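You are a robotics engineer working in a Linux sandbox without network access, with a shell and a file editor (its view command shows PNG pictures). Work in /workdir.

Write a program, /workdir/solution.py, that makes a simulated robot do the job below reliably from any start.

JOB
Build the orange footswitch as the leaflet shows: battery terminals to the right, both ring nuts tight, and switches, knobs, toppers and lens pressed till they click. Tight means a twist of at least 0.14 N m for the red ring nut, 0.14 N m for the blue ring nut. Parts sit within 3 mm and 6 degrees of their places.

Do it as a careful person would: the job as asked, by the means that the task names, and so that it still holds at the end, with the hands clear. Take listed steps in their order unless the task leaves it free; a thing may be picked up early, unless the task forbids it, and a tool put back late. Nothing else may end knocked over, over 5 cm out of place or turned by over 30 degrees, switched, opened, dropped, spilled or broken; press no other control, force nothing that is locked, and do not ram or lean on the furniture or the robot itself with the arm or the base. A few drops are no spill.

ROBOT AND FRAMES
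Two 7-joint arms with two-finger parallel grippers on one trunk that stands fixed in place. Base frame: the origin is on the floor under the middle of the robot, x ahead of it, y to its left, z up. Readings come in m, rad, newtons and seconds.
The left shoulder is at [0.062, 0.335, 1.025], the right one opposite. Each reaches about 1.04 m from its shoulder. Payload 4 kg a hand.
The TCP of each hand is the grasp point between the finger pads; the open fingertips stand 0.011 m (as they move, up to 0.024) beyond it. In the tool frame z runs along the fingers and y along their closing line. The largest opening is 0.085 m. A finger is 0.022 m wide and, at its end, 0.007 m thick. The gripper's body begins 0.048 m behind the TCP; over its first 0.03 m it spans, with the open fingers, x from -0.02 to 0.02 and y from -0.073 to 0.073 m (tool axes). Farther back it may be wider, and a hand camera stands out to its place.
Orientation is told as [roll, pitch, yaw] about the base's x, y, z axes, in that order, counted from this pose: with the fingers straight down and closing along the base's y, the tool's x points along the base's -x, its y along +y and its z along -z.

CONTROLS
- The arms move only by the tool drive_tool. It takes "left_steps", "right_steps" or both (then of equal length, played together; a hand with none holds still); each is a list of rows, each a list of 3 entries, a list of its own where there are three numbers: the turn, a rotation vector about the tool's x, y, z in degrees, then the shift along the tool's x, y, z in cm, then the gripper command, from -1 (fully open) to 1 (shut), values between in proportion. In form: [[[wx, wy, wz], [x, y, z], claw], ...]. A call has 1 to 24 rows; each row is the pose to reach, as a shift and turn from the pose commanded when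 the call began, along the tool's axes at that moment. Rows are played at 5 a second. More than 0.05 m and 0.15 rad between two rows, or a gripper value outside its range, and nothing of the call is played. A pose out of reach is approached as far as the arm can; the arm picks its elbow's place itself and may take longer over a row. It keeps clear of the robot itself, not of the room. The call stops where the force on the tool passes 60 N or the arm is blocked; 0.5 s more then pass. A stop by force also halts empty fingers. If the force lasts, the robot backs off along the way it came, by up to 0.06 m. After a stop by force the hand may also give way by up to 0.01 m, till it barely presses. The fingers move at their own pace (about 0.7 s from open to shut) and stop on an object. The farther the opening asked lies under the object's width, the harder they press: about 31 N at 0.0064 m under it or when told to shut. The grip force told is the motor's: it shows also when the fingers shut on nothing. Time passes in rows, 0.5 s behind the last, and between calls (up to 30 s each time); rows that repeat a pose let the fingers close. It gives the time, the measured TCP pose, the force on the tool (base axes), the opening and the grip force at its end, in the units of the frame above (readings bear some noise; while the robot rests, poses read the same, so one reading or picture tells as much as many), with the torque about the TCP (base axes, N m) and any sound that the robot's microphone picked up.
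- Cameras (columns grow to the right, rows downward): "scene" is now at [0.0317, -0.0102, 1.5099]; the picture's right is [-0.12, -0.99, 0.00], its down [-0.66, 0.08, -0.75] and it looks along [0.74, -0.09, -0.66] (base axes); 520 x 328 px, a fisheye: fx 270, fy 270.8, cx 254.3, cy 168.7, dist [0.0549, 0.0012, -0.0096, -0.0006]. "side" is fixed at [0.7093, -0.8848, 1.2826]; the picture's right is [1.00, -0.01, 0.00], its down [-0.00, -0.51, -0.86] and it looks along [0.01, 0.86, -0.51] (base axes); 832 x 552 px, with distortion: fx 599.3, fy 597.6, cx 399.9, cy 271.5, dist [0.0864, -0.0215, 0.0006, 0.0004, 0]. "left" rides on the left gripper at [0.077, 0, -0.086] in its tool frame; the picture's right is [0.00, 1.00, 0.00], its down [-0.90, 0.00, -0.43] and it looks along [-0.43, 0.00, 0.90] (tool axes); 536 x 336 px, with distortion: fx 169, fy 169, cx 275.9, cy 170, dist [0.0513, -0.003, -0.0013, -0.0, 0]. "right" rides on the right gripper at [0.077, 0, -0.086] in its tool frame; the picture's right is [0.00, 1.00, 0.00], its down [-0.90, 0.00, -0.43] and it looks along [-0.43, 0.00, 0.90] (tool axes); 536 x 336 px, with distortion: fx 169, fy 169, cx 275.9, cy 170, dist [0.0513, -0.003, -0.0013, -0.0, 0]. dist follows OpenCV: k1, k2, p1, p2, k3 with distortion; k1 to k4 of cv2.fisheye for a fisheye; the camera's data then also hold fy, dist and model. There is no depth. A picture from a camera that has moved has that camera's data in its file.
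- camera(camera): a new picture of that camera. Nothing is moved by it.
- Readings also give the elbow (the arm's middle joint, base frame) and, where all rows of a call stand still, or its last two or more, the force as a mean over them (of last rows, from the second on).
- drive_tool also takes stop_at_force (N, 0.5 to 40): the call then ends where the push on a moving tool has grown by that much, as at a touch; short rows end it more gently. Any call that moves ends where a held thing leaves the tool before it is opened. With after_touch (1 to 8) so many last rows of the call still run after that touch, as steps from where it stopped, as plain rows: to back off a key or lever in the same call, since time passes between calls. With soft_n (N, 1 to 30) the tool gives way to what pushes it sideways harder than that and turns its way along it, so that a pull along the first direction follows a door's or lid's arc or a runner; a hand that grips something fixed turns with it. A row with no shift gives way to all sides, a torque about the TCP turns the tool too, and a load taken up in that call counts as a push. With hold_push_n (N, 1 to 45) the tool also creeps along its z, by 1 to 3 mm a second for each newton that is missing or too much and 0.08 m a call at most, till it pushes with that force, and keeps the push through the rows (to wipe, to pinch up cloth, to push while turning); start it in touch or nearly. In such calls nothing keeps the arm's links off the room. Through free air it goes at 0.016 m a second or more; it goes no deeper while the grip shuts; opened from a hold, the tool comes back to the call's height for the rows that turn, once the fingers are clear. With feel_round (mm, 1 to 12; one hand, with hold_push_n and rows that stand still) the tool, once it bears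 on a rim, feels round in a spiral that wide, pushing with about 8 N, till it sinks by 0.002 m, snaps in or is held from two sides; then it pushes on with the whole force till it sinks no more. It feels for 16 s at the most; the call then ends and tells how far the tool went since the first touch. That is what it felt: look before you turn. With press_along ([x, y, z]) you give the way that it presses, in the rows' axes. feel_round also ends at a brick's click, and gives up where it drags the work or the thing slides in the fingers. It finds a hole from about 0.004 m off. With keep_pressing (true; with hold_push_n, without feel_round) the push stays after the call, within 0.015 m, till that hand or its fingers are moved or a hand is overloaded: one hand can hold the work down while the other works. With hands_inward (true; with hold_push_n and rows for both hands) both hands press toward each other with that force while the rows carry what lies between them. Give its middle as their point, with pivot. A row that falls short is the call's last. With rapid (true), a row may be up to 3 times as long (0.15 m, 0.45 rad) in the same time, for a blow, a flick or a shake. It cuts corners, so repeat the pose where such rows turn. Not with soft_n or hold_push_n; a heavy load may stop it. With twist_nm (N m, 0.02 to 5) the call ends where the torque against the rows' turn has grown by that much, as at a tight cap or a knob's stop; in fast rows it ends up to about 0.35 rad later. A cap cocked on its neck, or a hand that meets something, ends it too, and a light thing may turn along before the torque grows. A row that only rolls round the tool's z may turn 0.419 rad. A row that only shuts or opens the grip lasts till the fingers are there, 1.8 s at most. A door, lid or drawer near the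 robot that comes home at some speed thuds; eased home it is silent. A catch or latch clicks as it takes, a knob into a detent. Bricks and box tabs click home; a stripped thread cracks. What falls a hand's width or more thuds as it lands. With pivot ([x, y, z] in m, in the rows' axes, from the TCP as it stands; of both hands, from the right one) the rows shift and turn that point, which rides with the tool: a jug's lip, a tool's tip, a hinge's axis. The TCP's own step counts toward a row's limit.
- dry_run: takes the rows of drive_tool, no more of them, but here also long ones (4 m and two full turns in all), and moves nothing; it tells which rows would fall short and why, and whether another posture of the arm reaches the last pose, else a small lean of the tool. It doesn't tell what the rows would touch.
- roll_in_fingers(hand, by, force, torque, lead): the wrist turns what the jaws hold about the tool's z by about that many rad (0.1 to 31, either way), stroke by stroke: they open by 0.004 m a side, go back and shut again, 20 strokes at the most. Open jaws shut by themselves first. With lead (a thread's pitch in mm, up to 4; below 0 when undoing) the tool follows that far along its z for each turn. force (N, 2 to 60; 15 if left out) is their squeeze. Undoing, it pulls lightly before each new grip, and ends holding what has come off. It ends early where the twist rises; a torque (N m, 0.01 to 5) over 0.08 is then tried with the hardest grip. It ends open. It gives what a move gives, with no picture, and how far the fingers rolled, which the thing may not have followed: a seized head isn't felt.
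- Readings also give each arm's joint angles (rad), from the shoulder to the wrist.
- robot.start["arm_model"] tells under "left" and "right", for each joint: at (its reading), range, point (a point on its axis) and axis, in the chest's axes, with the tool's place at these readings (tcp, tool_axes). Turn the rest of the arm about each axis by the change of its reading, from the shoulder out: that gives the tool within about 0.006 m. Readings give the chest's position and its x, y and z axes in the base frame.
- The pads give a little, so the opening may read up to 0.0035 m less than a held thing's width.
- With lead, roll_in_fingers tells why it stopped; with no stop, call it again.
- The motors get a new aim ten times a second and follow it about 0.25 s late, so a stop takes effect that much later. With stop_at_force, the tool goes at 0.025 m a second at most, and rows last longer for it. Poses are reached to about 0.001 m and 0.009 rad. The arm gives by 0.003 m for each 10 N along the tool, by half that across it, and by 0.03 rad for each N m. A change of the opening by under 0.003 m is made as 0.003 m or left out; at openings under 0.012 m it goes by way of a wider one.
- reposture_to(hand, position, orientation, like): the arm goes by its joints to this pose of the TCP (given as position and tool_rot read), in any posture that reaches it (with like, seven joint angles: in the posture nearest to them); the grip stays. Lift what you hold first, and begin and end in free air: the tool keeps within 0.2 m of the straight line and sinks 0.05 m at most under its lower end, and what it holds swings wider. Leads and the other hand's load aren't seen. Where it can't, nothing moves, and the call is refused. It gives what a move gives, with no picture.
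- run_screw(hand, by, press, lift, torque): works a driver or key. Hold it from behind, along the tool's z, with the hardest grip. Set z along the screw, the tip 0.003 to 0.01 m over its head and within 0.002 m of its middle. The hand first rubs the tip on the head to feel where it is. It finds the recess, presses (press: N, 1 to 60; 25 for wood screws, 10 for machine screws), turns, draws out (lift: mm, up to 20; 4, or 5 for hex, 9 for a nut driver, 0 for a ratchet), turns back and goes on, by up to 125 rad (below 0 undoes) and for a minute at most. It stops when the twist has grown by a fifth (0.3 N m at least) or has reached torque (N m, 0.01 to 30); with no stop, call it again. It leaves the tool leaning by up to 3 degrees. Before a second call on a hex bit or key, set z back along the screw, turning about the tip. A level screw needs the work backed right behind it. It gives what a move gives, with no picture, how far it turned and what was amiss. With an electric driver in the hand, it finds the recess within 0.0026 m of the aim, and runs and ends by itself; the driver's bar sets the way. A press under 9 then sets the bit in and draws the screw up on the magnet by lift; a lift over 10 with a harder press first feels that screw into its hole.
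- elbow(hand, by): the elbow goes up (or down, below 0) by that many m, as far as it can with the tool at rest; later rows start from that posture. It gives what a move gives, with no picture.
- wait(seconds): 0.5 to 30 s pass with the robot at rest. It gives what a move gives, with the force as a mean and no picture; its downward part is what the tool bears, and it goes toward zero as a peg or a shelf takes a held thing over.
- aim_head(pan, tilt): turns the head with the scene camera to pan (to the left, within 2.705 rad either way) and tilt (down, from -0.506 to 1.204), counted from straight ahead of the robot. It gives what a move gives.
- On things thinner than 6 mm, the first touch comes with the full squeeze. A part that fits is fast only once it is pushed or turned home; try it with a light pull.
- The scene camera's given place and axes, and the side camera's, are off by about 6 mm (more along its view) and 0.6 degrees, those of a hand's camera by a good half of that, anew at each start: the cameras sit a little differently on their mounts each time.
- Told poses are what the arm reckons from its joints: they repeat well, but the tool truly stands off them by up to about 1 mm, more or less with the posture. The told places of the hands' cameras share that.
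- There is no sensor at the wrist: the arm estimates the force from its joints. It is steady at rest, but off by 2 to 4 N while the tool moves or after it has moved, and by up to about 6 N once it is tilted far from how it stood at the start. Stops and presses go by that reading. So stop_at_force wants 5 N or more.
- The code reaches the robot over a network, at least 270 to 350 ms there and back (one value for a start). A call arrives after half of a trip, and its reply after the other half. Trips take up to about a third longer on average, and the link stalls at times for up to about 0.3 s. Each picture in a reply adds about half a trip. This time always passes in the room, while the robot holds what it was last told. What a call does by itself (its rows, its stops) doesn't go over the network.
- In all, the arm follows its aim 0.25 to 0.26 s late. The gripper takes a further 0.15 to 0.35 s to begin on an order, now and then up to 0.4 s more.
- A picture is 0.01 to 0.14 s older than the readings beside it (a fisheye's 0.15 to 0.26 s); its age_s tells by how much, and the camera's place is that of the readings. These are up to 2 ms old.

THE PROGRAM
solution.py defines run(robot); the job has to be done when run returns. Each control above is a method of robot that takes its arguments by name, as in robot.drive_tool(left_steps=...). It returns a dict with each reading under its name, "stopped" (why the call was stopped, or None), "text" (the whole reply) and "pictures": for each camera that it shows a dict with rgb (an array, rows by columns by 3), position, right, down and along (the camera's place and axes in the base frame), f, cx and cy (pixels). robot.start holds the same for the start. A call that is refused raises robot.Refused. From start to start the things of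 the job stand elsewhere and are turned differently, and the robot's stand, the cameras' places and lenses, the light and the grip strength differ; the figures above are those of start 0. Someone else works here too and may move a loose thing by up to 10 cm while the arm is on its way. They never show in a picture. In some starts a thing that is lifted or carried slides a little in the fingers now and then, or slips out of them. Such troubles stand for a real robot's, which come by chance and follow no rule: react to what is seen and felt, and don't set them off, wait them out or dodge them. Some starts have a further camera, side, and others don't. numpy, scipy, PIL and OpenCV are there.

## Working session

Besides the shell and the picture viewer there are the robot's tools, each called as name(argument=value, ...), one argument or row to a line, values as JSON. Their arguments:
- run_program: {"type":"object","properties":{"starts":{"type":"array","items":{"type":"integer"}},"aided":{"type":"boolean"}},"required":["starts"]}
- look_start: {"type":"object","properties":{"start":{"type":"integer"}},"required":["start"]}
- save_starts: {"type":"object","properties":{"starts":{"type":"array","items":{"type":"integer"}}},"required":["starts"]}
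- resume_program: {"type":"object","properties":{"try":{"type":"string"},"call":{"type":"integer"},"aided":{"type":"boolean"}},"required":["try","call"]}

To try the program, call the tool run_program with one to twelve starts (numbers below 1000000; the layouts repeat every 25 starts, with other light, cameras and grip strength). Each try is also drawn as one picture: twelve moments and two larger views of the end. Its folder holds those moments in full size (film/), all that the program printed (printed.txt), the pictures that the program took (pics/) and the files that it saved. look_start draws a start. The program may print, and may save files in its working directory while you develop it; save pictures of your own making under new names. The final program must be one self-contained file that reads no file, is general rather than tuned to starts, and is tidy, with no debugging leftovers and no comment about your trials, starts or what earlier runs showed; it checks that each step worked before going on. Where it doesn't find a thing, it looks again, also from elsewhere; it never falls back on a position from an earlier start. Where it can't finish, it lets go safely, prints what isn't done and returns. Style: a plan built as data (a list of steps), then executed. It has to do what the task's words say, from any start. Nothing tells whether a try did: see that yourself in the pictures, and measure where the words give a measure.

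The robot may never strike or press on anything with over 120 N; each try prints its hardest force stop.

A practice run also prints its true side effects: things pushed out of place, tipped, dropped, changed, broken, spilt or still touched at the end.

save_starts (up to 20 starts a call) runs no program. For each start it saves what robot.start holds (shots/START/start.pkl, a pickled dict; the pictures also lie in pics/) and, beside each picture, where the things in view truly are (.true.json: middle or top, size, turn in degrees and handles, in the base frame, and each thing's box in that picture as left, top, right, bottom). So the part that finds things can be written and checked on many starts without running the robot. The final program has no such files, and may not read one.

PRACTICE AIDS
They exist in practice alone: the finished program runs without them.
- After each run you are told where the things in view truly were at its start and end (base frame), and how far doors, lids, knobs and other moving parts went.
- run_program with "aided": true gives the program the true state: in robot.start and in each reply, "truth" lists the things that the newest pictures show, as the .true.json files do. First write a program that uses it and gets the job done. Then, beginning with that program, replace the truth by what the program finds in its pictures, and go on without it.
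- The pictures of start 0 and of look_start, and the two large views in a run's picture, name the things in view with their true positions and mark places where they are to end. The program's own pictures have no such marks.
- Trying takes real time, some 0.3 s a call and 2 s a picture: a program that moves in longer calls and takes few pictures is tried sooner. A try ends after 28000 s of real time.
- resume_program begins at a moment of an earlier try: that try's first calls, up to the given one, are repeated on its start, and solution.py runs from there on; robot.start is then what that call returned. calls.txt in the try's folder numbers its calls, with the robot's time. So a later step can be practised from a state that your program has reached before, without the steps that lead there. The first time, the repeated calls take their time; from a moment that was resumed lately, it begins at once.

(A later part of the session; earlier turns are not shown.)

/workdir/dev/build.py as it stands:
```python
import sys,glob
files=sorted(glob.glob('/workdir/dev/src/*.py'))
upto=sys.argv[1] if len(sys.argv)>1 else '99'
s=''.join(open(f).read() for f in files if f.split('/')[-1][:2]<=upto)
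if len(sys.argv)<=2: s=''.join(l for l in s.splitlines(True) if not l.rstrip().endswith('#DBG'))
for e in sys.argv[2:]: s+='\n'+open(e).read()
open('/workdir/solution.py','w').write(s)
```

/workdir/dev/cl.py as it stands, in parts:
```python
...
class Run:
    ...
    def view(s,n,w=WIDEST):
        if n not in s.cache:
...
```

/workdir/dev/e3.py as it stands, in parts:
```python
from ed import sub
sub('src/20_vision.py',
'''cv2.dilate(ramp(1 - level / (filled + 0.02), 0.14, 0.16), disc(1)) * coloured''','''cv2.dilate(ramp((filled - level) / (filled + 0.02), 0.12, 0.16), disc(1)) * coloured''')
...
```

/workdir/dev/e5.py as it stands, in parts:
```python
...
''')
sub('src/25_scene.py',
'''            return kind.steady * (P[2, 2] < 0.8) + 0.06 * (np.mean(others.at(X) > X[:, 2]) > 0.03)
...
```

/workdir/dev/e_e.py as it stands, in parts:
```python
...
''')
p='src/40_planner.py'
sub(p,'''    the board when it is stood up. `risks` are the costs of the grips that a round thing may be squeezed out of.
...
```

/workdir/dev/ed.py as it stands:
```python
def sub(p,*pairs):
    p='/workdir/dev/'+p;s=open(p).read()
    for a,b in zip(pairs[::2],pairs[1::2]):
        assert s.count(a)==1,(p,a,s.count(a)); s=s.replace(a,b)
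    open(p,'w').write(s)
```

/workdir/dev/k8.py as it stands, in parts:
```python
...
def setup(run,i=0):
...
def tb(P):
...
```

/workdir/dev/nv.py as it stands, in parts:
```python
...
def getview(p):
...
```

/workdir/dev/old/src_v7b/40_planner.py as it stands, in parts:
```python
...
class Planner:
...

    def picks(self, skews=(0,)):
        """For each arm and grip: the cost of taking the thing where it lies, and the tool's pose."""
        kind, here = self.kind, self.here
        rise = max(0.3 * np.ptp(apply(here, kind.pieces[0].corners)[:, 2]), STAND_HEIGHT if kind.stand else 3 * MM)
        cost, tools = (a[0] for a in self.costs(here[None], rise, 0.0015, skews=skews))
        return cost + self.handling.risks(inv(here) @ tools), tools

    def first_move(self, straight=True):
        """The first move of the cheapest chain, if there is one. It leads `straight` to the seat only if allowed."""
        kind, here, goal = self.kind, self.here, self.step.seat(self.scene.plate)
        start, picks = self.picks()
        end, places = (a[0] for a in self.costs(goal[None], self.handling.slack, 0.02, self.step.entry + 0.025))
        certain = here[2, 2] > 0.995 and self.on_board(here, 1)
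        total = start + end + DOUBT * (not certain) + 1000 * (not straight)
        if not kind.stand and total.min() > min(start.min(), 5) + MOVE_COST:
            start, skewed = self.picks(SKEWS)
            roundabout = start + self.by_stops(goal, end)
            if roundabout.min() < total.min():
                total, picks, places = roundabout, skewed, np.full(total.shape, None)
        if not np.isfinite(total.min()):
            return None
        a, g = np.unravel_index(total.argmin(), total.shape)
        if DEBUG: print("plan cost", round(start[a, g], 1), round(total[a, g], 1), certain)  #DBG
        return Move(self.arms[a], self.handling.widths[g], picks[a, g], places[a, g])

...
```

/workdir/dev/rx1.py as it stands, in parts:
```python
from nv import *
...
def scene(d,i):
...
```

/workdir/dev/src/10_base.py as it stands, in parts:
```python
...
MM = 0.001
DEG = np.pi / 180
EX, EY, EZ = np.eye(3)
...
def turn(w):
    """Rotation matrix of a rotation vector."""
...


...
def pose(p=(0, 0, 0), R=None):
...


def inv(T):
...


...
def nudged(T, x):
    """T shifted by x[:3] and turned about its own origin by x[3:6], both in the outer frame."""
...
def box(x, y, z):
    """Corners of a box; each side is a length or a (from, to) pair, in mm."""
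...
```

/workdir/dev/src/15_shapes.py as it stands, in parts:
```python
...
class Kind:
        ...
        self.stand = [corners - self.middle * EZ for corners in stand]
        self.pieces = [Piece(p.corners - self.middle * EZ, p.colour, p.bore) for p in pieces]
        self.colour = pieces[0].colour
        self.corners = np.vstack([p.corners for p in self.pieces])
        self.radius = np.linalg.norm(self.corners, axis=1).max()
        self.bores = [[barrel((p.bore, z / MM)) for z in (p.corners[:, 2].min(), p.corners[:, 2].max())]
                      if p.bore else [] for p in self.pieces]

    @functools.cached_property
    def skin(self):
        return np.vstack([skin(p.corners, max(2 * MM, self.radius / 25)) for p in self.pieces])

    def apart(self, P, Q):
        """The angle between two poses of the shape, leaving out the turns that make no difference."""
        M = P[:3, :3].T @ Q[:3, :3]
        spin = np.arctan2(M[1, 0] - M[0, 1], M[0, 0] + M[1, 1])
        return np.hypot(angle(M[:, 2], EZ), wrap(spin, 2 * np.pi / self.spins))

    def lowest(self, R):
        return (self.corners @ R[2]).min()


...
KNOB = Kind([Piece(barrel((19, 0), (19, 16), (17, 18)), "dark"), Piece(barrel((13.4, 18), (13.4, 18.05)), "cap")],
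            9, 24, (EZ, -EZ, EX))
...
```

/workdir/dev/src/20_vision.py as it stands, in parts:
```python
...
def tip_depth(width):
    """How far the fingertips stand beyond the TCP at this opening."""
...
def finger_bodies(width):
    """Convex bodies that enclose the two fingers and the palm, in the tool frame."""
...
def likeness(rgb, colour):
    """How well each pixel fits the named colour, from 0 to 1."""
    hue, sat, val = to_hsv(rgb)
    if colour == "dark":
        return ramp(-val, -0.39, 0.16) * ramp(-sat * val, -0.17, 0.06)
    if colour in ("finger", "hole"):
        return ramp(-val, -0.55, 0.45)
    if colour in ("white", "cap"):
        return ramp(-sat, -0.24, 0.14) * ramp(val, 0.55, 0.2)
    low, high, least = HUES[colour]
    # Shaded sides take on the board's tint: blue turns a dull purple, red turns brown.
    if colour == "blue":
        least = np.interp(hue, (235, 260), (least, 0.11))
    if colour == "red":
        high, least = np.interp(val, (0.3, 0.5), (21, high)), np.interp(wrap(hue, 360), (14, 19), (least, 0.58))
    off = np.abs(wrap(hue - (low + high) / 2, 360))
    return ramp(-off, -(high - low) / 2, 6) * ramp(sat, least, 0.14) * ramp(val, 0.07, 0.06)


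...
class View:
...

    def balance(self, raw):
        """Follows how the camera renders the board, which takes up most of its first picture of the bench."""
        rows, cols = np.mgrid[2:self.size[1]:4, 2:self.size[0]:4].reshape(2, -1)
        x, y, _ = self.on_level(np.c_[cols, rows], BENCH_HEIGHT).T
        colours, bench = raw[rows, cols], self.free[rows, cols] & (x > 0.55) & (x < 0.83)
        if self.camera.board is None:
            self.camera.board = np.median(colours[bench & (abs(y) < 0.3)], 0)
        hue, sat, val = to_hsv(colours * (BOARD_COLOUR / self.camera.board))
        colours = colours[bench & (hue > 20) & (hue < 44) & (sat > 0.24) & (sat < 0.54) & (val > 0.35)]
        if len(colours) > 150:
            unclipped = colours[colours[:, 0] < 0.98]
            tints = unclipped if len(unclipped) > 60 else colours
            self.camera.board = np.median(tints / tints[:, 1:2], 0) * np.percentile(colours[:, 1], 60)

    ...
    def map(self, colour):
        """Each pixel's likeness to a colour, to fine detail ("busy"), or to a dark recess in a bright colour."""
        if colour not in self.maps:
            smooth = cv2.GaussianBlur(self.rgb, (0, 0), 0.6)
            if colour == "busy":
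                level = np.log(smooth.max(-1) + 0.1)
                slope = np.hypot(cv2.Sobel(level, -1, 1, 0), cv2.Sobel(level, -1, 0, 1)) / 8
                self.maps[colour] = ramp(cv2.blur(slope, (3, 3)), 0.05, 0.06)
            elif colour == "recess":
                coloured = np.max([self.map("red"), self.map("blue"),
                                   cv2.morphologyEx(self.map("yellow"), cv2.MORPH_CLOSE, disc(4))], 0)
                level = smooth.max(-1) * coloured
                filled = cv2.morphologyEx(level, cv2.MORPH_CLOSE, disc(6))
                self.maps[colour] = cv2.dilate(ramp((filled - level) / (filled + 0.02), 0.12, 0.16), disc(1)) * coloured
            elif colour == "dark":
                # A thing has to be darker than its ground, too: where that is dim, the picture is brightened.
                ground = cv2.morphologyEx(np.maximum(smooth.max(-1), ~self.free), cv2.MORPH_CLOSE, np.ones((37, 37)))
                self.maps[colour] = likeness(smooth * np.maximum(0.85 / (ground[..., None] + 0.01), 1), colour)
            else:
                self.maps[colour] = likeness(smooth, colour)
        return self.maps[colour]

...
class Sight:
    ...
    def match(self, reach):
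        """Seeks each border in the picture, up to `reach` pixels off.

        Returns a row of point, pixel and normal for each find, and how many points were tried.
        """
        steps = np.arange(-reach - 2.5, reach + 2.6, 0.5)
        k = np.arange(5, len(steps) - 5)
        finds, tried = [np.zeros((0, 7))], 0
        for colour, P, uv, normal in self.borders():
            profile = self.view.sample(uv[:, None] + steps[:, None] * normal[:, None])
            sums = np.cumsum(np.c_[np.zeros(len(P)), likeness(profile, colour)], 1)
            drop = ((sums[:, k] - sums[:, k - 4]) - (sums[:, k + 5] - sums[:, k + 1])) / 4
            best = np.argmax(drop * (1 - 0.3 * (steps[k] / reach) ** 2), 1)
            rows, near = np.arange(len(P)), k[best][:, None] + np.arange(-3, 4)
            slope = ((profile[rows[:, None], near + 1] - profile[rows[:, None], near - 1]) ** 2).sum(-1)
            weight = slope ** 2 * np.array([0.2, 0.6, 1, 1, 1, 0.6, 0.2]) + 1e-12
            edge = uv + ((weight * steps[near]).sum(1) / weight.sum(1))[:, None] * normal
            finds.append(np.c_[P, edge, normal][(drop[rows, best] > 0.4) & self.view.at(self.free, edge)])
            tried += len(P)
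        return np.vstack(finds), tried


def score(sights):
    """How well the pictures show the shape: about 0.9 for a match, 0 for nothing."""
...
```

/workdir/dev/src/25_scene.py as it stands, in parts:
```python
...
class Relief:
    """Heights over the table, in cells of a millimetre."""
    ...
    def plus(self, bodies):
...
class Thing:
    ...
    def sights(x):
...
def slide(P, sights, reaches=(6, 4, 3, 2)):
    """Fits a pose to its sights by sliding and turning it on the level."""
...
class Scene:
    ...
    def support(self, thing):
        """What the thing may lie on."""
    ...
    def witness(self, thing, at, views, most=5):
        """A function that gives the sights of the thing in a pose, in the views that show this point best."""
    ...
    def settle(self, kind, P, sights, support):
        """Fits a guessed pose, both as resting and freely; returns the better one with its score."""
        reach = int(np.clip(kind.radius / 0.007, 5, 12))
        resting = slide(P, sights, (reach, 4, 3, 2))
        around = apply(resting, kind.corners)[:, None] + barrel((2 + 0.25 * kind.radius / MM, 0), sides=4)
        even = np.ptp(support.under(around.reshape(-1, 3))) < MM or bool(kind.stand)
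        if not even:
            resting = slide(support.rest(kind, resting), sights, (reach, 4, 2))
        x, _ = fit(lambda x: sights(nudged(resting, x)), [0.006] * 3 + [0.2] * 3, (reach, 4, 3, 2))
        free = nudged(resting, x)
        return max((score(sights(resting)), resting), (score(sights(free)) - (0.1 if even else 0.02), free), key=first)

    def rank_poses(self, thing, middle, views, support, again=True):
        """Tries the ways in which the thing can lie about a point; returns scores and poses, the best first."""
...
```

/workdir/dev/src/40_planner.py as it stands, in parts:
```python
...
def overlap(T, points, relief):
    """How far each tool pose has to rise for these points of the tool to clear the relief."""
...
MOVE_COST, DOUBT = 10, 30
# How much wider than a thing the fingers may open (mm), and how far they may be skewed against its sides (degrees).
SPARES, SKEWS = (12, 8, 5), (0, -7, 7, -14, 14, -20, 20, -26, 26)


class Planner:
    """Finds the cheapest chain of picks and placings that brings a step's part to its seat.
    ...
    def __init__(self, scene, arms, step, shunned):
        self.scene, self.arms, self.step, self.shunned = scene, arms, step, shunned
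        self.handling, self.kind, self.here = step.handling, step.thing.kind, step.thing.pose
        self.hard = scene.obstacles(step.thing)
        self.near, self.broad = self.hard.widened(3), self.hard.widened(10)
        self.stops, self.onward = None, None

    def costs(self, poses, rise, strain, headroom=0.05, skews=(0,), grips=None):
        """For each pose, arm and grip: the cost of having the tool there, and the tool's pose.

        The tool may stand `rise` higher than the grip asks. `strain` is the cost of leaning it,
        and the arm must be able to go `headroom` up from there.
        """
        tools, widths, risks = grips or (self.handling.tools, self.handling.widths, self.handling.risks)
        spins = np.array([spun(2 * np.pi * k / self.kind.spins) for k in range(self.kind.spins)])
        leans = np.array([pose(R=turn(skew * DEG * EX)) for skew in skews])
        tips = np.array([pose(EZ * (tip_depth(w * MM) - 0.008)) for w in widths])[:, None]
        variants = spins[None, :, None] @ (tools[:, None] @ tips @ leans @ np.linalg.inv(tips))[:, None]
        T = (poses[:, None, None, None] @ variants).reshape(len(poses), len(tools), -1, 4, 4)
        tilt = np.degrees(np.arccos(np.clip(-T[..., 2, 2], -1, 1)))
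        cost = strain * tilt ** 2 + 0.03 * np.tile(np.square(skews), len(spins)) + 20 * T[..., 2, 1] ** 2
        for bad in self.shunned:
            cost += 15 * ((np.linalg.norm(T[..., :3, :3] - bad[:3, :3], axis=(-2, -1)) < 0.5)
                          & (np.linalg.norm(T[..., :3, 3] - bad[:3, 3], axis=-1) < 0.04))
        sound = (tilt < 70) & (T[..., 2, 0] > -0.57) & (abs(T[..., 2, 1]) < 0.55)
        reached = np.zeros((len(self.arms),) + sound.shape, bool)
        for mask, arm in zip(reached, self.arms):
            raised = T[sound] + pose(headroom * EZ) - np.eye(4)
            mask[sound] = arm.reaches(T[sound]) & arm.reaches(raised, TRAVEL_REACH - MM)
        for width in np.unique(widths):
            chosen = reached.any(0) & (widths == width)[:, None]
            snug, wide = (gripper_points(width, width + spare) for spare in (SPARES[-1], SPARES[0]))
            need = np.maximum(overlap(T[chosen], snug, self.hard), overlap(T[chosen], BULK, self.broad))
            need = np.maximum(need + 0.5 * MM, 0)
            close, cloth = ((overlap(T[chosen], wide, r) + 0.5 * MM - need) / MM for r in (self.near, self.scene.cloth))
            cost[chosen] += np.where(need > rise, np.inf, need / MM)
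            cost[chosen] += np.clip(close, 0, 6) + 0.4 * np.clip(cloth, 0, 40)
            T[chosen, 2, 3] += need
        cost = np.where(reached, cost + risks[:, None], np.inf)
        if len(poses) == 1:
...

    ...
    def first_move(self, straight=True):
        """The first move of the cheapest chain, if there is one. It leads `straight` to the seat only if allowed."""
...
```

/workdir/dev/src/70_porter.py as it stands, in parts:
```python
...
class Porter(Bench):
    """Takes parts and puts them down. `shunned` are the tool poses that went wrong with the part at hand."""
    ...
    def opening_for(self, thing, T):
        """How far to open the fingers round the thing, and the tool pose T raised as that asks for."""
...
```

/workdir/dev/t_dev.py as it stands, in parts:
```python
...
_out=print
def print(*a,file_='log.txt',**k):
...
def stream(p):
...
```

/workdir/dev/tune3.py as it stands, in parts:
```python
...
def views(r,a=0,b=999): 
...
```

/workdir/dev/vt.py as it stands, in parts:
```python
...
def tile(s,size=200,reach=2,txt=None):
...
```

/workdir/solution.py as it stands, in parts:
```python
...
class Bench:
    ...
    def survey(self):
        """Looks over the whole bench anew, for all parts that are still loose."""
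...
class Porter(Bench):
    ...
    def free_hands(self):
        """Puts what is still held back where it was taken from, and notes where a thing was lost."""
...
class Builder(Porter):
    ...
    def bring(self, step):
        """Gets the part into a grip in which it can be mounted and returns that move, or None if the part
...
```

View /workdir/dev/a.png

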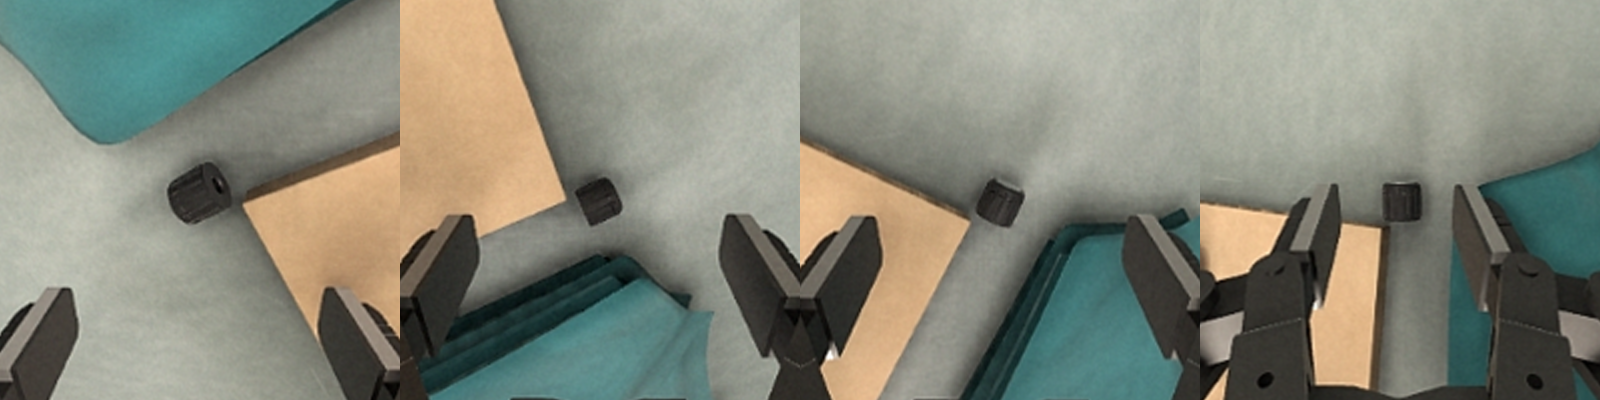

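```bash
cd /workdir/dev; python3 - <<'EOF'
from ed import sub
sub('src/40_planner.py','''# How much wider than a thing the fingers may open (mm), and how far they may be skewed against its sides (degrees).
SPARES, SKEWS = (12, 8, 5), (0, -7, 7, -14, 14, -20, 20, -26, 26)
''','''# How much wider than a thing the fingers may open (mm).
SPARES = (12, 8, 5)
# For tight spots: how far the pads may be skewed against a thing's sides (degrees) and slid along them (mm).
DODGES = list(itertools.product((0, -7, 7, -14, 14, -20, 20, -26, 26), (0, -6, 6)))
# Pictures from above overstate how high cloth reaches, but it is at least this high over the board.
CLOTH_HEIGHT = 28 * MM
''','''        self.stops, self.onward = None, None

    def costs(self, poses, rise, strain, headroom=0.05, skews=(0,), grips=None):''','''        self.cloth = Relief(np.minimum(scene.cloth.cells, np.float32(scene.level + CLOTH_HEIGHT)))
        self.stops, self.onward = None, None

    def costs(self, poses, rise, strain, headroom=0.05, dodges=((0, 0),), grips=None):''',
'''        leans = np.array([pose(R=turn(skew * DEG * EX)) for skew in skews])
''','''        leans = np.array([pose(slid * MM * EX, turn(skew * DEG * EX)) for skew, slid in dodges])
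''','''0.03 * np.tile(np.square(skews), len(spins))''','''np.tile(np.square(dodges) @ [0.03, 0.1], len(spins))''',
'''            close, cloth = ((overlap(T[chosen], wide, r) + 0.5 * MM - need) / MM for r in (self.near, self.scene.cloth))
            cost[chosen] += np.where(need > rise, np.inf, need / MM)
            cost[chosen] += np.clip(close, 0, 6) + 0.4 * np.clip(cloth, 0, 40)
''','''            cost[chosen] += np.where(need > rise, np.inf, need / MM)
            for relief, weight, most in ((self.near, 1, 6), (self.scene.cloth, 0.2, 40), (self.cloth, 1.5, 40)):
                cost[chosen] += weight * np.clip((overlap(T[chosen], wide, relief) - need) / MM + 0.5, 0, most)
''','''    def picks(self, skews=(0,)):''','''    def picks(self, dodges=((0, 0),)):''','0.0015, skews=skews))','0.0015, dodges=dodges))','self.picks(SKEWS)','self.picks(DODGES)')
EOF
cat > k9.py <<'EOF'
from k8 import *
d,sc,plan,arms=setup('033_start64')
step=min((s for s in plan if s.thing.kind is KNOB),key=lambda s:s.thing.pose[2,3]);t=step.thing
true=sc.ground.plus([box((521,860),(-830,-540),(0,784))])
for at,yaw in [((.840,-.509),2),((.8395,-.5098),-3),((.841,-.508),8),((.839,-.499),-5),((.837,-.484),2),((.838,-.504),5),((.8,-.52),0),((.7,-.515),0)]:
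    t.pose=pose([*at,sc.level-.012+.0095],turn(yaw*DEG*EZ)@turn(np.pi/2*EY));t0=time.time()
    pl=Planner(sc,arms,step,[]);m=pl.first_move()
    if m is None: print(at,'none');continue
    T=m.pick;c,tools=pl.picks(vt.DODGES if hasattr(vt,'DODGES') else vt.SKEWS);g=np.unravel_index(np.argmin([[np.abs(x-T).sum() for x in a] for a in tools]),c.shape)
    class Q: scene=sc;span=staticmethod(Porter.span)
    o,T2=Porter.opening_for(Q,t,T);h=inv(T2)@t.pose
    pts=np.vstack([skin(b,3*MM) for b in finger_bodies(o)])
    print(at,tb(T2),'cost',round(c[g],1),'min',round(c.min(),1),'open',o,'true overlap',round(overlap(T2[None],pts,true)[0]/MM,1),'held',(h[:3,3]/MM).round(1),'tip',round(tip_depth(.019)/MM,1),'axis',h[:3,2].round(2),round(time.time()-t0,1))
EOF
python3 k9.py; cp src/40_planner.py /tmp/p.new; cp old/src_v7/40_planner.py src/; echo OLD; python3 k9.py; cp /tmp/p.new src/40_planner.py
```

```text
(0.84, -0.509) (0.841,-0.504,0.776) 186/14/15 cost 8.0 min 8.0 open 0.032 true overlap -0.0 held [-6.3 -0.3 20.8] tip 24.1 axis [ 0.97 -0.    0.24] 4.1
(0.8395, -0.5098) (0.841,-0.505,0.776) 181/14/15 cost 8.0 min 8.0 open 0.032 true overlap -0.0 held [-6.3 -0.3 20.8] tip 24.1 axis [0.97 0.   0.24] 4.0
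(0.841, -0.508) (0.842,-0.506,0.775) 188/14/7 cost 11.1 min 11.1 open 0.032 true overlap -2.0 held [-6.  -0.4 19.6] tip 24.1 axis [ 0.97 -0.03  0.24] 3.9
(0.839, -0.499) (0.840,-0.496,0.775) 179/14/8 cost 5.9 min 5.9 open 0.032 true overlap -1.4 held [-6.   0.4 19.6] tip 24.1 axis [0.97 0.03 0.24] 3.9
(0.837, -0.484) (0.838,-0.484,0.775) 182/14/0 cost 9.9 min 9.9 open 0.024 true overlap -4.2 held [-6.   0.  19.6] tip 24.1 axis [0.97 0.   0.24] 2.8
(0.838, -0.504) (0.839,-0.501,0.775) 189/14/8 cost 13.2 min 13.2 open 0.028 true overlap -0.6 held [-6.   0.4 19.6] tip 24.1 axis [0.97 0.03 0.24] 2.9
(0.8, -0.52) (0.793,-0.522,0.782) 180/32/-7 cost 77.9 min 77.9 open 0.033 true overlap 30.0 held [-8.4  1.3 26.6] tip 24.1 axis [0.85 0.06 0.53] 2.9
(0.7, -0.515) (0.693,-0.521,0.779) 171/31/-18 cost 61.8 min 61.8 open 0.032 true overlap 26.1 held [-7.3  0.7 24.9] tip 24.1 axis [0.85 0.   0.53] 3.1
OLD
(0.84, -0.509) (0.832,-0.514,0.776) 176/21/-16 cost 26.5 min 26.5 open 0.032 true overlap 28.7 held [-0.9  0.7 23.4] tip 24.1 axis [ 0.93 -0.    0.37] 2.2
(0.8395, -0.5098) (0.835,-0.510,0.777) 177/14/0 cost 24.4 min 24.4 open 0.031 true overlap 19.5 held [-0.8  0.  23. ] tip 24.1 axis [0.97 0.   0.24] 2.1
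(0.841, -0.508) (0.834,-0.514,0.778) 182/21/-16 cost 30.6 min 29.6 open 0.033 true overlap 26.7 held [-1.7  1.2 25.1] tip 24.1 axis [ 0.93 -0.    0.37] 2.0
(0.839, -0.499) (0.834,-0.497,0.777) 175/14/7 cost 16.3 min 16.3 open 0.033 true overlap -1.1 held [-0.8 -0.8 22.7] tip 24.1 axis [ 0.97 -0.03  0.24] 2.0
(0.837, -0.484) none
(0.838, -0.504) (0.820,-0.511,0.774) 166/50/-31 cost 34.7 min 34.7 open 0.032 true overlap 28.5 held [-5.3  2.7 26.7] tip 24.1 axis [0.6  0.1  0.79] 1.9
(0.8, -0.52) (0.795,-0.525,0.778) 176/14/-15 cost 29.1 min 29.1 open 0.033 true overlap 36.6 held [-1.1  1.2 24. ] tip 24.1 axis [0.97 0.   0.24] 2.0
(0.7, -0.515) (0.700,-0.521,0.776) 180/0/-22 cost 29.0 min 29.0 open 0.028 true overlap 30.1 held [ 0.   1.9 21.5] tip 24.1 axis [ 1. -0. -0.] 2.1
```

```bash
cd /workdir/dev; python3 nv.py 033_start64 exam; grep -A1 "^examine" ../runs/033_start64/log.txt | cut -c1-120 | head -14
```

```text
examine knob 2 0.89 (0.8396,-0.5098,0.7538) up [0.98 0.21 0.06] yaw 110
   TRUE fluted knob [-0.4 -0.8 -0.2] tilt 87 86.5 yaw -88.0 110.3 [0.741, 0.767]
examine knob 3 0.85 (0.8390,-0.5098,0.7548) up [ 0.99  0.13 -0.  ] yaw 95
   TRUE fluted knob [-0.9 -0.8  0.8] tilt 87 90.0 yaw -88.0 94.6 [0.741, 0.767]
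--
examine knob 2 0.69 (0.8393,-0.4991,0.7539) up [ 0.87  0.35 -0.34] yaw -25
   TRUE fluted knob [ 0.3 -0.1 -0.1] tilt 87 109.8 yaw -95.0 -25.0 [0.741, 0.767]
examine knob 3 0.7 (0.8360,-0.5009,0.7579) up [ 0.95 -0.12 -0.28] yaw -17
   TRUE fluted knob [-3.  -1.9  3.8] tilt 87 106.3 yaw -95.0 -17.0 [0.741, 0.767]
examine knob 4 0.7 (0.8382,-0.4997,0.7559) up [ 0.89  0.29 -0.36] yaw -42
   TRUE fluted knob [-0.8 -0.8  1.9] tilt 87 111.3 yaw -95.0 -41.8 [0.741, 0.767]
--
examine knob 2 0.7 (0.8393,-0.5002,0.7536) up [ 0.86  0.26 -0.43] yaw -42
   TRUE fluted knob [ 0.3 -1.2 -0.4] tilt 87 115.7 yaw -95.0 -42.1 [0.741, 0.767]
```

View /workdir/dev/a.png

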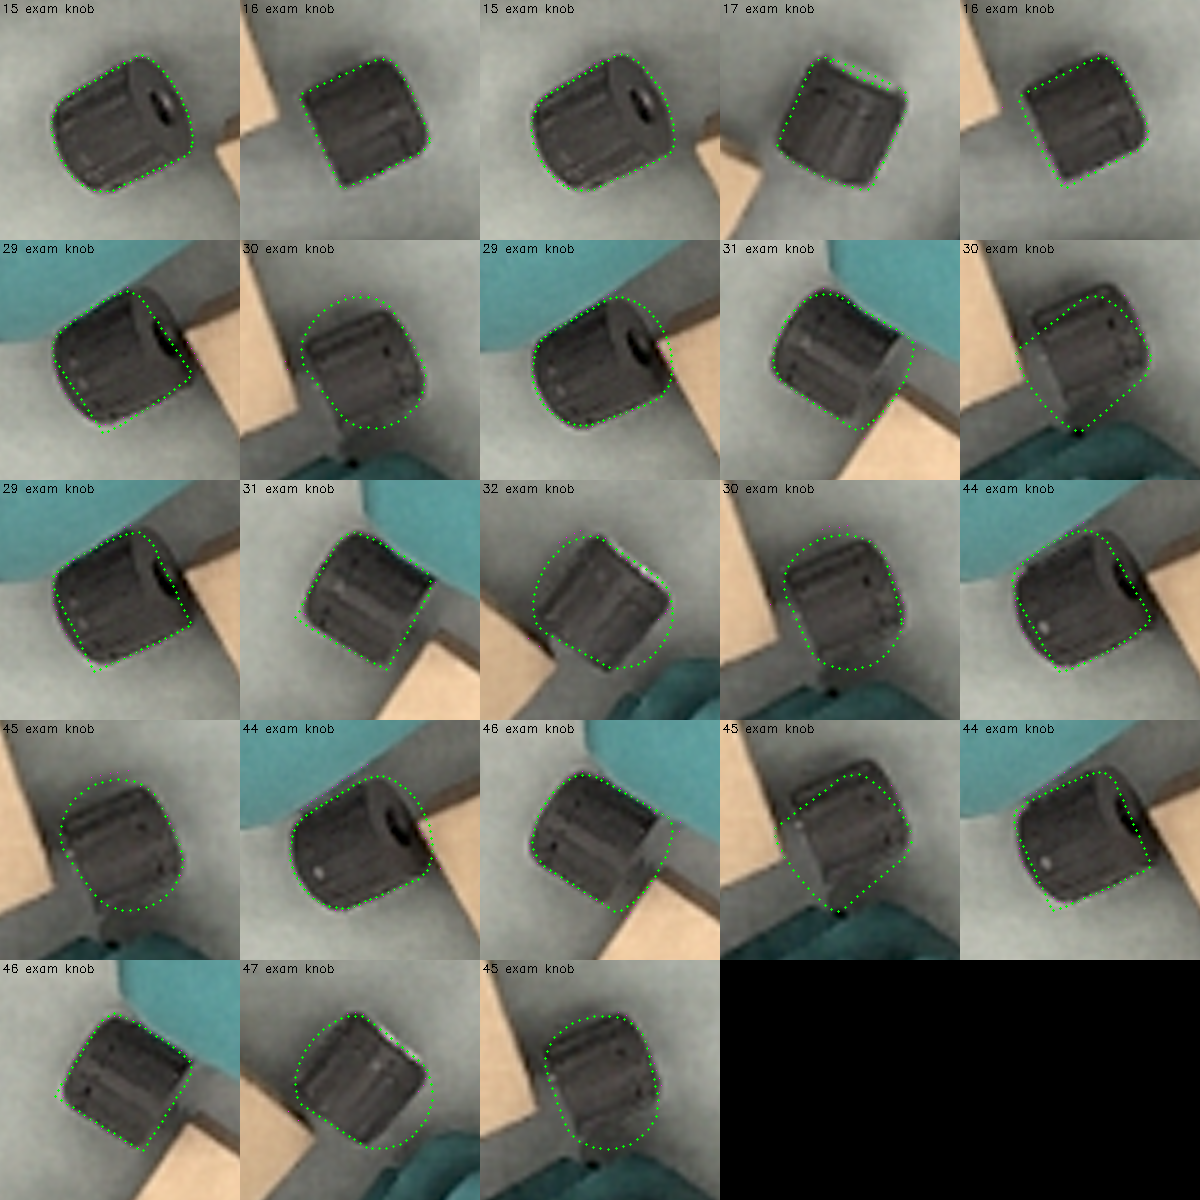

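```bash
cd /workdir/dev; cat > k10.py <<'EOF'
from k8 import *
for run,groups,true in [('033_start64',[(15,16),(15,16,17),(29,30),(29,30,31),(29,30,31,32),(44,45),(44,45,46),(44,45,46,47)],None)]:
    d,sc,plan,arms=setup(run);P=stream(d+'/views.pkl')
    t=min((s.thing for s in plan if s.thing.kind is KNOB),key=lambda t:t.pose[2,3])
    for g in groups:
        t.pose=None;views=[getview(P[n]) for n in g];at=np.array([.84,-.509 if g[0]==15 else -.499,.754])
        (v,Q),*rv=sc.rank_poses(t,at,views,sc.support(t))
        good=pose(at+[0,0,.0005],turn((2 if g[0]==15 else -5)*DEG*EZ)@turn(np.pi/2*EY));si=sc.witness(t,at,views)
        print(g,round(v,2),(Q[:3,3]*1000).round(1),'axis',Q[:3,2].round(2),'true score',round(score(si(good)),2),round(score(si(slide(good,si))),2))
EOF
python3 k10.py; cp src/20_vision.py /tmp/v2.bak; python3 - <<'EOF'
from ed import sub
sub('src/20_vision.py','''            elif colour == "dark":
                # A thing has to be darker than its ground, too: where that is dim, the picture is brightened.
                ground = cv2.morphologyEx(np.maximum(smooth.max(-1), ~self.free), cv2.MORPH_CLOSE, np.ones((37, 37)))
                self.maps[colour] = likeness(smooth * np.maximum(0.85 / (ground[..., None] + 0.01), 1), colour)
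''','''            elif colour == "dark":
                self.maps[colour] = likeness(smooth * self.lift[..., None], colour)
''','''    def balance(self, raw):''','''    @functools.cached_property
    def lift(self):
        """How much to brighten each pixel where the ground is dim, so that only what is darker still looks dark."""
        level = np.maximum(cv2.GaussianBlur(self.rgb.max(-1), (0, 0), 0.6), ~self.free)
        return np.maximum(0.85 / (cv2.morphologyEx(level, cv2.MORPH_CLOSE, np.ones((37, 37))) + 0.01), 1)

    def balance(self, raw):''','''            sums = np.cumsum(np.c_[np.zeros(len(P)), likeness''','''            if colour == "dark":
                profile *= self.view.at(self.view.lift, uv)[:, None, None]
            sums = np.cumsum(np.c_[np.zeros(len(P)), likeness''')
EOF
echo; python3 k10.py; python3 reg.py knob
```

```text
(15, 16) 0.89 [ 839.6 -509.8  753.8] axis [1.   0.07 0.06] true score 0.88 0.91
(15, 16, 17) 0.85 [ 839.  -509.8  754.8] axis [ 1.    0.08 -0.  ] true score 0.86 0.88
(29, 30) 0.69 [ 839.4 -499.2  754.2] axis [ 0.21 -0.92 -0.34] true score 0.68 0.75
(29, 30, 31) 0.7 [ 835.4 -501.3  758.6] axis [-0.65  0.17 -0.74] true score 0.7 0.8
(29, 30, 31, 32) 0.7 [ 837.9 -500.2  757.1] axis [ 0.06 -0.94 -0.34] true score 0.68 0.75
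(44, 45) 0.7 [ 839.7 -499.9  752.4] axis [ 0.29 -0.88 -0.37] true score 0.67 0.74
(44, 45, 46) 0.72 [ 838.5 -500.1  755.7] axis [ 0.09 -0.91 -0.4 ] true score 0.69 0.79
(44, 45, 46, 47) 0.7 [ 838.1 -500.2  756.1] axis [ 0.06 -0.91 -0.41] true score 0.67 0.75

(15, 16) 0.89 [ 839.6 -509.7  753.7] axis [0.99 0.06 0.09] true score 0.88 0.91
(15, 16, 17) 0.85 [ 839.5 -509.6  753.8] axis [0.99 0.06 0.09] true score 0.86 0.88
(29, 30) 0.7 [ 837.8 -500.1  755.4] axis [ 0.95  0.18 -0.25] true score 0.68 0.75
(29, 30, 31) 0.72 [ 836.6 -500.5  756.6] axis [ 0.94  0.17 -0.28] true score 0.7 0.79
(29, 30, 31, 32) 0.72 [ 837.9 -499.8  754.3] axis [ 1.    0.07 -0.02] true score 0.68 0.75
(44, 45) 0.71 [ 839.  -499.9  753.8] axis [ 0.15 -0.88 -0.44] true score 0.67 0.74
(44, 45, 46) 0.74 [ 839.  -499.6  753.8] axis [ 0.12 -0.91 -0.4 ] true score 0.69 0.78
(44, 45, 46, 47) 0.74 [ 837.7 -499.1  753.1] axis [-0.12  0.38 -0.92] true score 0.67 0.75
018_start108 knob [117, 118] true 0.0 now 999 0.0 999 margin 0.0 was 90 0.29
knob upright 138 margin pct [0.309, 0.382, 0.437] contested 0.01
knob other 12 margin pct [0.037, 0.089, 0.108] contested 0.08
bad 1 of 150 mean score 0.947 p5 0.86 cpu 0.42
```

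```bash
cd /workdir/dev; (time python3 reg.py cover lens battery knob switch washer card topper nut) > reg_before.txt 2>&1; tail -5 reg_before.txt | head -2
```

```text
bad 20 of 1223 mean score 0.916 p5 0.75 cpu 0.47
```

```bash
cd /workdir/dev; python3 - <<'EOF'
from ed import sub
sub('src/25_scene.py','''        """Fits a guessed pose, both as resting and freely; returns the better one with its score."""
        reach = int(np.clip(kind.radius / 0.007, 5, 12))
        resting = slide(P, sights, (reach, 4, 3, 2))
''','''        """Fits a guessed pose on the level, as resting on uneven ground, and freely; returns the best with its score."""
        reach = int(np.clip(kind.radius / 0.007, 5, 12))
        level = resting = slide(P, sights, (reach, 4, 3, 2))
''','''        free = nudged(resting, x)
        return max((score(sights(resting)), resting), (score(sights(free)) - (0.1 if even else 0.02), free), key=first)
''','''        handicaps = [(0, resting), (0.1 if even else 0.02, nudged(resting, x))] + [(0.03, level)] * (not even)
        return max(((score(sights(Q)) - handicap, Q) for handicap, Q in handicaps), key=first)
''')
EOF
python3 k10.py; (time python3 reg.py cover lens battery knob switch washer card topper nut) > reg_after.txt 2>&1; diff reg_before.txt reg_after.txt | cut -c1-130
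```

```text
(15, 16) 0.89 [ 839.6 -509.7  753.7] axis [0.99 0.06 0.09] true score 0.88 0.91
(15, 16, 17) 0.85 [ 839.5 -509.6  753.8] axis [0.99 0.06 0.09] true score 0.86 0.88
(29, 30) 0.71 [ 838.3 -499.7  754.4] axis [ 0.99  0.13 -0.06] true score 0.68 0.75
(29, 30, 31) 0.74 [ 837.9 -499.9  754.9] axis [1.   0.07 0.  ] true score 0.7 0.79
(29, 30, 31, 32) 0.72 [ 837.9 -499.8  754.3] axis [ 1.    0.07 -0.02] true score 0.68 0.75
(44, 45) 0.71 [ 839.  -499.9  753.8] axis [ 0.15 -0.88 -0.44] true score 0.67 0.74
(44, 45, 46) 0.74 [ 839.  -499.6  753.8] axis [ 0.12 -0.91 -0.4 ] true score 0.69 0.78
(44, 45, 46, 47) 0.74 [ 837.7 -499.1  753.1] axis [-0.12  0.38 -0.92] true score 0.67 0.75
11c11
< 023_start330 red ring nut [122, 120, 121] true 74.0 now 43 0.77 1.2 margin 0.284 was 115 0.48
---
> 023_start330 red ring nut [122, 120, 121] true 74.0 now 43 0.77 1.2 margin 0.101 was 115 0.48
17c17
< 023_start330 red ring nut [174, 175] true 180.0 now 0 0.14 1.5 margin 0.091 was 0 0.14
---
> 023_start330 red ring nut [174, 175] true 180.0 now 0 0.84 1.1 margin 0.202 was 0 0.14
35c35
< red ring nut other 8 margin pct [0.0, 0.025, 0.071] contested 0.38
---
> red ring nut other 8 margin pct [0.0, 0.025, 0.076] contested 0.38
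41c41
< bad 20 of 1223 mean score 0.916 p5 0.75 cpu 0.47
---
> bad 20 of 1223 mean score 0.917 p5 0.75 cpu 0.33
43,45c43,45
< real	6m12.717s
< user	11m12.351s
< sys	0m4.886s
---
> real	4m13.048s
> user	7m47.790s
> sys	0m2.682s
```

```bash
cd /workdir/dev; tail -22 pl1.py; (time python3 pl1.py $(seq 0 24)) > p_new.txt 2>&1; cp src/40_planner.py /tmp/p.new; cp old/src_v7/40_planner.py src/; python3 pl1.py $(seq 0 24) > p_old.txt 2>&1; cp /tmp/p.new src/40_planner.py; wc -l p_old.txt p_new.txt; head -5 p_new.txt | cut -c1-300
```

```text
    for st,t in zip(plan,sc.things):
        o=[]
        for n in range(5):
            try:
                p=Planner(sc,A,st,[]);m=p.first_move()
                if m is None: raise Setback()
                pl=m.place
                if pl is None:
                    m.arm.load=Load(t,inv(m.pick)@t.pose,m.width*MM,m.pick);m.arm.link.readings[m.arm.hand+'_width']=m.width*MM
                    P,pl=p.stop_for(m.arm);t.pose=P
            except Setback as e: o.append('NO WAY');break
            o.append(f'{m.arm.hand[0]} {desc(m.pick)}>{desc(pl)}' if 'v' in sys.argv else m.arm.hand[0])
            if m.place is not None: break
        t.pose=st.seat(sc.plate);t.mounted=True
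        if 'v' in sys.argv: out.append('\n  '+t.name+' '+' | '.join(o)) if len(o)>1 or 'NO WAY' in o else 0
        elif len(o)>1 or 'NO WAY' in o: out.append(t.name.replace(' ','_')+':'+''.join(o))
    return ' '.join([str(s),str(round(time.time()-t0))+'s']+out)
if __name__=='__main__':
  import multiprocessing as mp
  print(len(gripper_points(20,30)))
  with mp.Pool(2) as P:
    for o in P.imap(one,[int(a) for a in sys.argv[1:] if a.isdigit()]): print(o)
  26 p_old.txt
  30 p_new.txt
  56 total
1194
0 4s battery:lr blue_switch:lr cover:lr lens:rr
1 10s battery:lr red_switch:lr blue_switch:lr cover:rr knob:rr lens:rlr
2 6s battery:lr red_switch:llr blue_switch:lr cover:rr knob:rr lens:rr
3 3s battery:ll red_switch:ll blue_switch:lr cover:lr
```

```bash
cd /workdir/dev; diff <(sed 's/ [0-9]*s / /' p_old.txt) <(sed 's/ [0-9]*s / /' p_new.txt); cat > x1.py <<'EOF'
def extra(b,plan):
    step=min((s for s in plan if s.thing.kind is KNOB),key=lambda s:s.thing.pose[2,3])
    for s in plan:
        if s.thing.kind is KNOB and s is not step: s.thing.mounted=True
    for n in range(3):
        try:
            if n: b.free_hands();b.survey()
            m=b.bring(step);print('got',m.arm.hand);_out('got it at attempt',n);break
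        except Setback as e: print('Setback',e)
EOF
python3 build.py 89 t_dev.py x1.py; printf "RESUME=None\nUPTO=0\n" >> ../solution.py
```

```text
11c11
< 9 battery:lr red_switch:ll blue_switch:lr cover:lr
---
> 9 battery:lr red_switch:ll blue_switch:llr cover:lr
16c16
< 14 battery:lr red_switch:lr blue_switch:lr cover:ll knob:rr
---
> 14 battery:lr red_switch:lr blue_switch:lr cover:ll knob:rrr
22,23c22,23
< 20 battery:llr red_switch:lll blue_switch:lr cover:lr red_topper:rll lens:rr
< 21 battery:ll red_switch:ll blue_switch:lr blue_topper:rr
---
> 20 battery:llr red_switch:lll blue_switch:llr cover:lr red_topper:lrl lens:rr
> 21 battery:ll red_switch:lrl blue_switch:lr blue_topper:rr
26a27,30
> 
> real	1m7.416s
> user	2m9.984s
> sys	0m2.481s
```

run_program(
  starts=[10014,39,64],
  aided=true,
)

```text
start 10014: the program ran to its end; ended at 276 s after 132 calls; force stops 0; side effects: none; picture: runs/034_start10014/film.png
truly, at the start (base frame, m): green battery middle [0.786, 0.255, 0.765], turned -90.0 degrees; nylon washer middle [0.786, -0.29, 0.766], turned -90.0 degrees; nylon washer middle [0.786, -0.37, 0.766], turned -90.0 degrees; circuit card middle [0.681, 0.11, 0.781], turned -90.0 degrees; orange cover middle [0.839, -0.008, 0.774], turned -85.0 degrees; red stomp switch middle [0.747, 0.318, 0.76], turned 90.0 degrees; red ring nut middle [0.698, -0.251, 0.761], turned -7.0 degrees; red switch topper middle [0.626, -0.334, 0.763], turned -170.0 degrees; blue stomp switch middle [0.616, 0.272, 0.767], turned -134.0 degrees; blue ring nut middle [0.733, -0.366, 0.761], turned 110.0 degrees; blue switch topper middle [0.605, -0.39, 0.763], turned 49.0 degrees; fluted knob middle [0.84, -0.509, 0.754], turned -88.0 degrees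; fluted knob middle [0.703, -0.419, 0.766], turned 41.0 degrees; fluted knob middle [0.682, -0.475, 0.766], turned 87.0 degrees; yellow lens middle [0.661, -0.422, 0.763], turned 98.0 degrees; folded teal t-shirt middle [0.707, -0.683, 0.774], turned -89.0 degrees
truly, at the end (base frame, m): green battery middle [0.786, 0.255, 0.765], turned -90.0 degrees; nylon washer middle [0.786, -0.29, 0.766], turned -90.0 degrees; nylon washer middle [0.786, -0.37, 0.766], turned -90.0 degrees; circuit card middle [0.681, 0.11, 0.781], turned -90.0 degrees; orange cover middle [0.839, -0.008, 0.774], turned -85.0 degrees; red stomp switch middle [0.747, 0.318, 0.76], turned 90.0 degrees; red ring nut middle [0.698, -0.251, 0.761], turned -7.0 degrees; red switch topper middle [0.626, -0.334, 0.763], turned -170.0 degrees; blue stomp switch middle [0.616, 0.272, 0.767], turned -134.0 degrees; blue ring nut middle [0.733, -0.366, 0.761], turned 110.0 degrees; blue switch topper middle [0.605, -0.39, 0.763], turned 49.0 degrees; fluted knob middle [0.62, -0.221, 0.766], turned -156.0 degrees; fluted knob middle [0.703, -0.419, 0.766], turned 41.0 degrees; fluted knob middle [0.682, -0.475, 0.766], turned 87.0 degrees; yellow lens middle [0.661, -0.422, 0.763], turned 98.0 degrees; teal t-shirt middle [0.684, 0.441, 0.789], its own corners (two of the hem, then the upper outer ends) [[0.692, 0.348, 0.748], [0.665, 0.452, 0.747], [0.813, 0.361, 0.757], [0.624, 0.372, 0.746]], the middle of its top edge [0.716, 0.552, 0.75], 12% lying open
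got it at attempt 0
done

start 39: the program ran to its end; ended at 248 s after 109 calls; force stops 0; side effects: none; picture: runs/034_start39/film.png
truly, at the start (base frame, m): green battery middle [0.786, 0.255, 0.765], turned -90.0 degrees; nylon washer middle [0.786, -0.29, 0.766], turned -90.0 degrees; nylon washer middle [0.786, -0.37, 0.766], turned -90.0 degrees; circuit card middle [0.681, 0.11, 0.781], turned -90.0 degrees; orange cover middle [0.839, -0.008, 0.774], turned -85.0 degrees; red stomp switch middle [0.747, 0.318, 0.76], turned 90.0 degrees; red ring nut middle [0.698, -0.251, 0.761], turned -7.0 degrees; red switch topper middle [0.626, -0.334, 0.763], turned -170.0 degrees; blue stomp switch middle [0.616, 0.272, 0.767], turned -134.0 degrees; blue ring nut middle [0.733, -0.366, 0.761], turned 110.0 degrees; blue switch topper middle [0.605, -0.39, 0.763], turned 49.0 degrees; fluted knob middle [0.84, -0.509, 0.754], turned -88.0 degrees; fluted knob middle [0.703, -0.419, 0.766], turned 41.0 degrees; fluted knob middle [0.682, -0.475, 0.766], turned 87.0 degrees; yellow lens middle [0.661, -0.422, 0.763], turned 98.0 degrees; footswitch plate middle [0.696, -0.1, 0.772], turned -90.0 degrees
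truly, at the end (base frame, m): green battery middle [0.786, 0.255, 0.765], turned -90.0 degrees; nylon washer middle [0.786, -0.29, 0.766], turned -90.0 degrees; nylon washer middle [0.786, -0.37, 0.766], turned -90.0 degrees; circuit card middle [0.681, 0.11, 0.781], turned -90.0 degrees; orange cover middle [0.839, -0.008, 0.774], turned -85.0 degrees; red stomp switch middle [0.747, 0.318, 0.76], turned 90.0 degrees; red ring nut middle [0.698, -0.251, 0.761], turned -7.0 degrees; red switch topper middle [0.626, -0.334, 0.763], turned -170.0 degrees; blue stomp switch middle [0.616, 0.272, 0.767], turned -134.0 degrees; blue ring nut middle [0.733, -0.366, 0.761], turned 110.0 degrees; blue switch topper middle [0.605, -0.39, 0.763], turned 49.0 degrees; fluted knob middle [0.622, -0.177, 0.766], turned 158.0 degrees; fluted knob middle [0.703, -0.419, 0.766], turned 41.0 degrees; fluted knob middle [0.682, -0.475, 0.766], turned 87.0 degrees; yellow lens middle [0.661, -0.422, 0.763], turned 98.0 degrees; teal t-shirt middle [0.684, 0.441, 0.789], its own corners (two of the hem, then the upper outer ends) [[0.692, 0.348, 0.748], [0.665, 0.452, 0.747], [0.813, 0.361, 0.757], [0.624, 0.372, 0.746]], the middle of its top edge [0.716, 0.552, 0.75], 12% lying open
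got it at attempt 0
done

start 64: the program ran to its end; ended at 232 s after 100 calls; force stops 0; side effects: none; picture: runs/034_start64/film.png
truly, at the start (base frame, m): green battery middle [0.786, 0.255, 0.765], turned -90.0 degrees; nylon washer middle [0.786, -0.29, 0.766], turned -90.0 degrees; nylon washer middle [0.786, -0.37, 0.766], turned -90.0 degrees; circuit card middle [0.681, 0.11, 0.781], turned -90.0 degrees; orange cover middle [0.839, -0.008, 0.774], turned -85.0 degrees; red stomp switch middle [0.747, 0.318, 0.76], turned 90.0 degrees; red ring nut middle [0.698, -0.251, 0.761], turned -7.0 degrees; red switch topper middle [0.626, -0.334, 0.763], turned -170.0 degrees; blue stomp switch middle [0.616, 0.272, 0.767], turned -134.0 degrees; blue ring nut middle [0.733, -0.366, 0.761], turned 110.0 degrees; blue switch topper middle [0.605, -0.39, 0.763], turned 49.0 degrees; fluted knob middle [0.84, -0.509, 0.754], turned -88.0 degrees; fluted knob middle [0.703, -0.419, 0.766], turned 41.0 degrees; fluted knob middle [0.682, -0.475, 0.766], turned 87.0 degrees; yellow lens middle [0.661, -0.422, 0.763], turned 98.0 degrees; footswitch plate middle [0.696, -0.1, 0.772], turned -90.0 degrees
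truly, at the end (base frame, m): green battery middle [0.786, 0.255, 0.765], turned -90.0 degrees; nylon washer middle [0.786, -0.29, 0.766], turned -90.0 degrees; nylon washer middle [0.786, -0.37, 0.766], turned -90.0 degrees; circuit card middle [0.681, 0.11, 0.781], turned -90.0 degrees; orange cover middle [0.839, -0.008, 0.774], turned -85.0 degrees; red stomp switch middle [0.747, 0.318, 0.76], turned 90.0 degrees; red ring nut middle [0.698, -0.251, 0.761], turned -7.0 degrees; red switch topper middle [0.626, -0.334, 0.763], turned -170.0 degrees; blue stomp switch middle [0.616, 0.272, 0.767], turned -134.0 degrees; blue ring nut middle [0.733, -0.366, 0.761], turned 110.0 degrees; blue switch topper middle [0.605, -0.39, 0.763], turned 49.0 degrees; fluted knob middle [0.772, -0.221, 0.766], turned 176.0 degrees; fluted knob middle [0.703, -0.419, 0.766], turned 41.0 degrees; fluted knob middle [0.682, -0.475, 0.766], turned 87.0 degrees; yellow lens middle [0.661, -0.422, 0.763], turned 98.0 degrees; teal t-shirt middle [0.684, 0.441, 0.789], its own corners (two of the hem, then the upper outer ends) [[0.692, 0.348, 0.748], [0.665, 0.452, 0.747], [0.813, 0.361, 0.757], [0.624, 0.372, 0.746]], the middle of its top edge [0.716, 0.552, 0.75], 12% lying open
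got it at attempt 0
done
```

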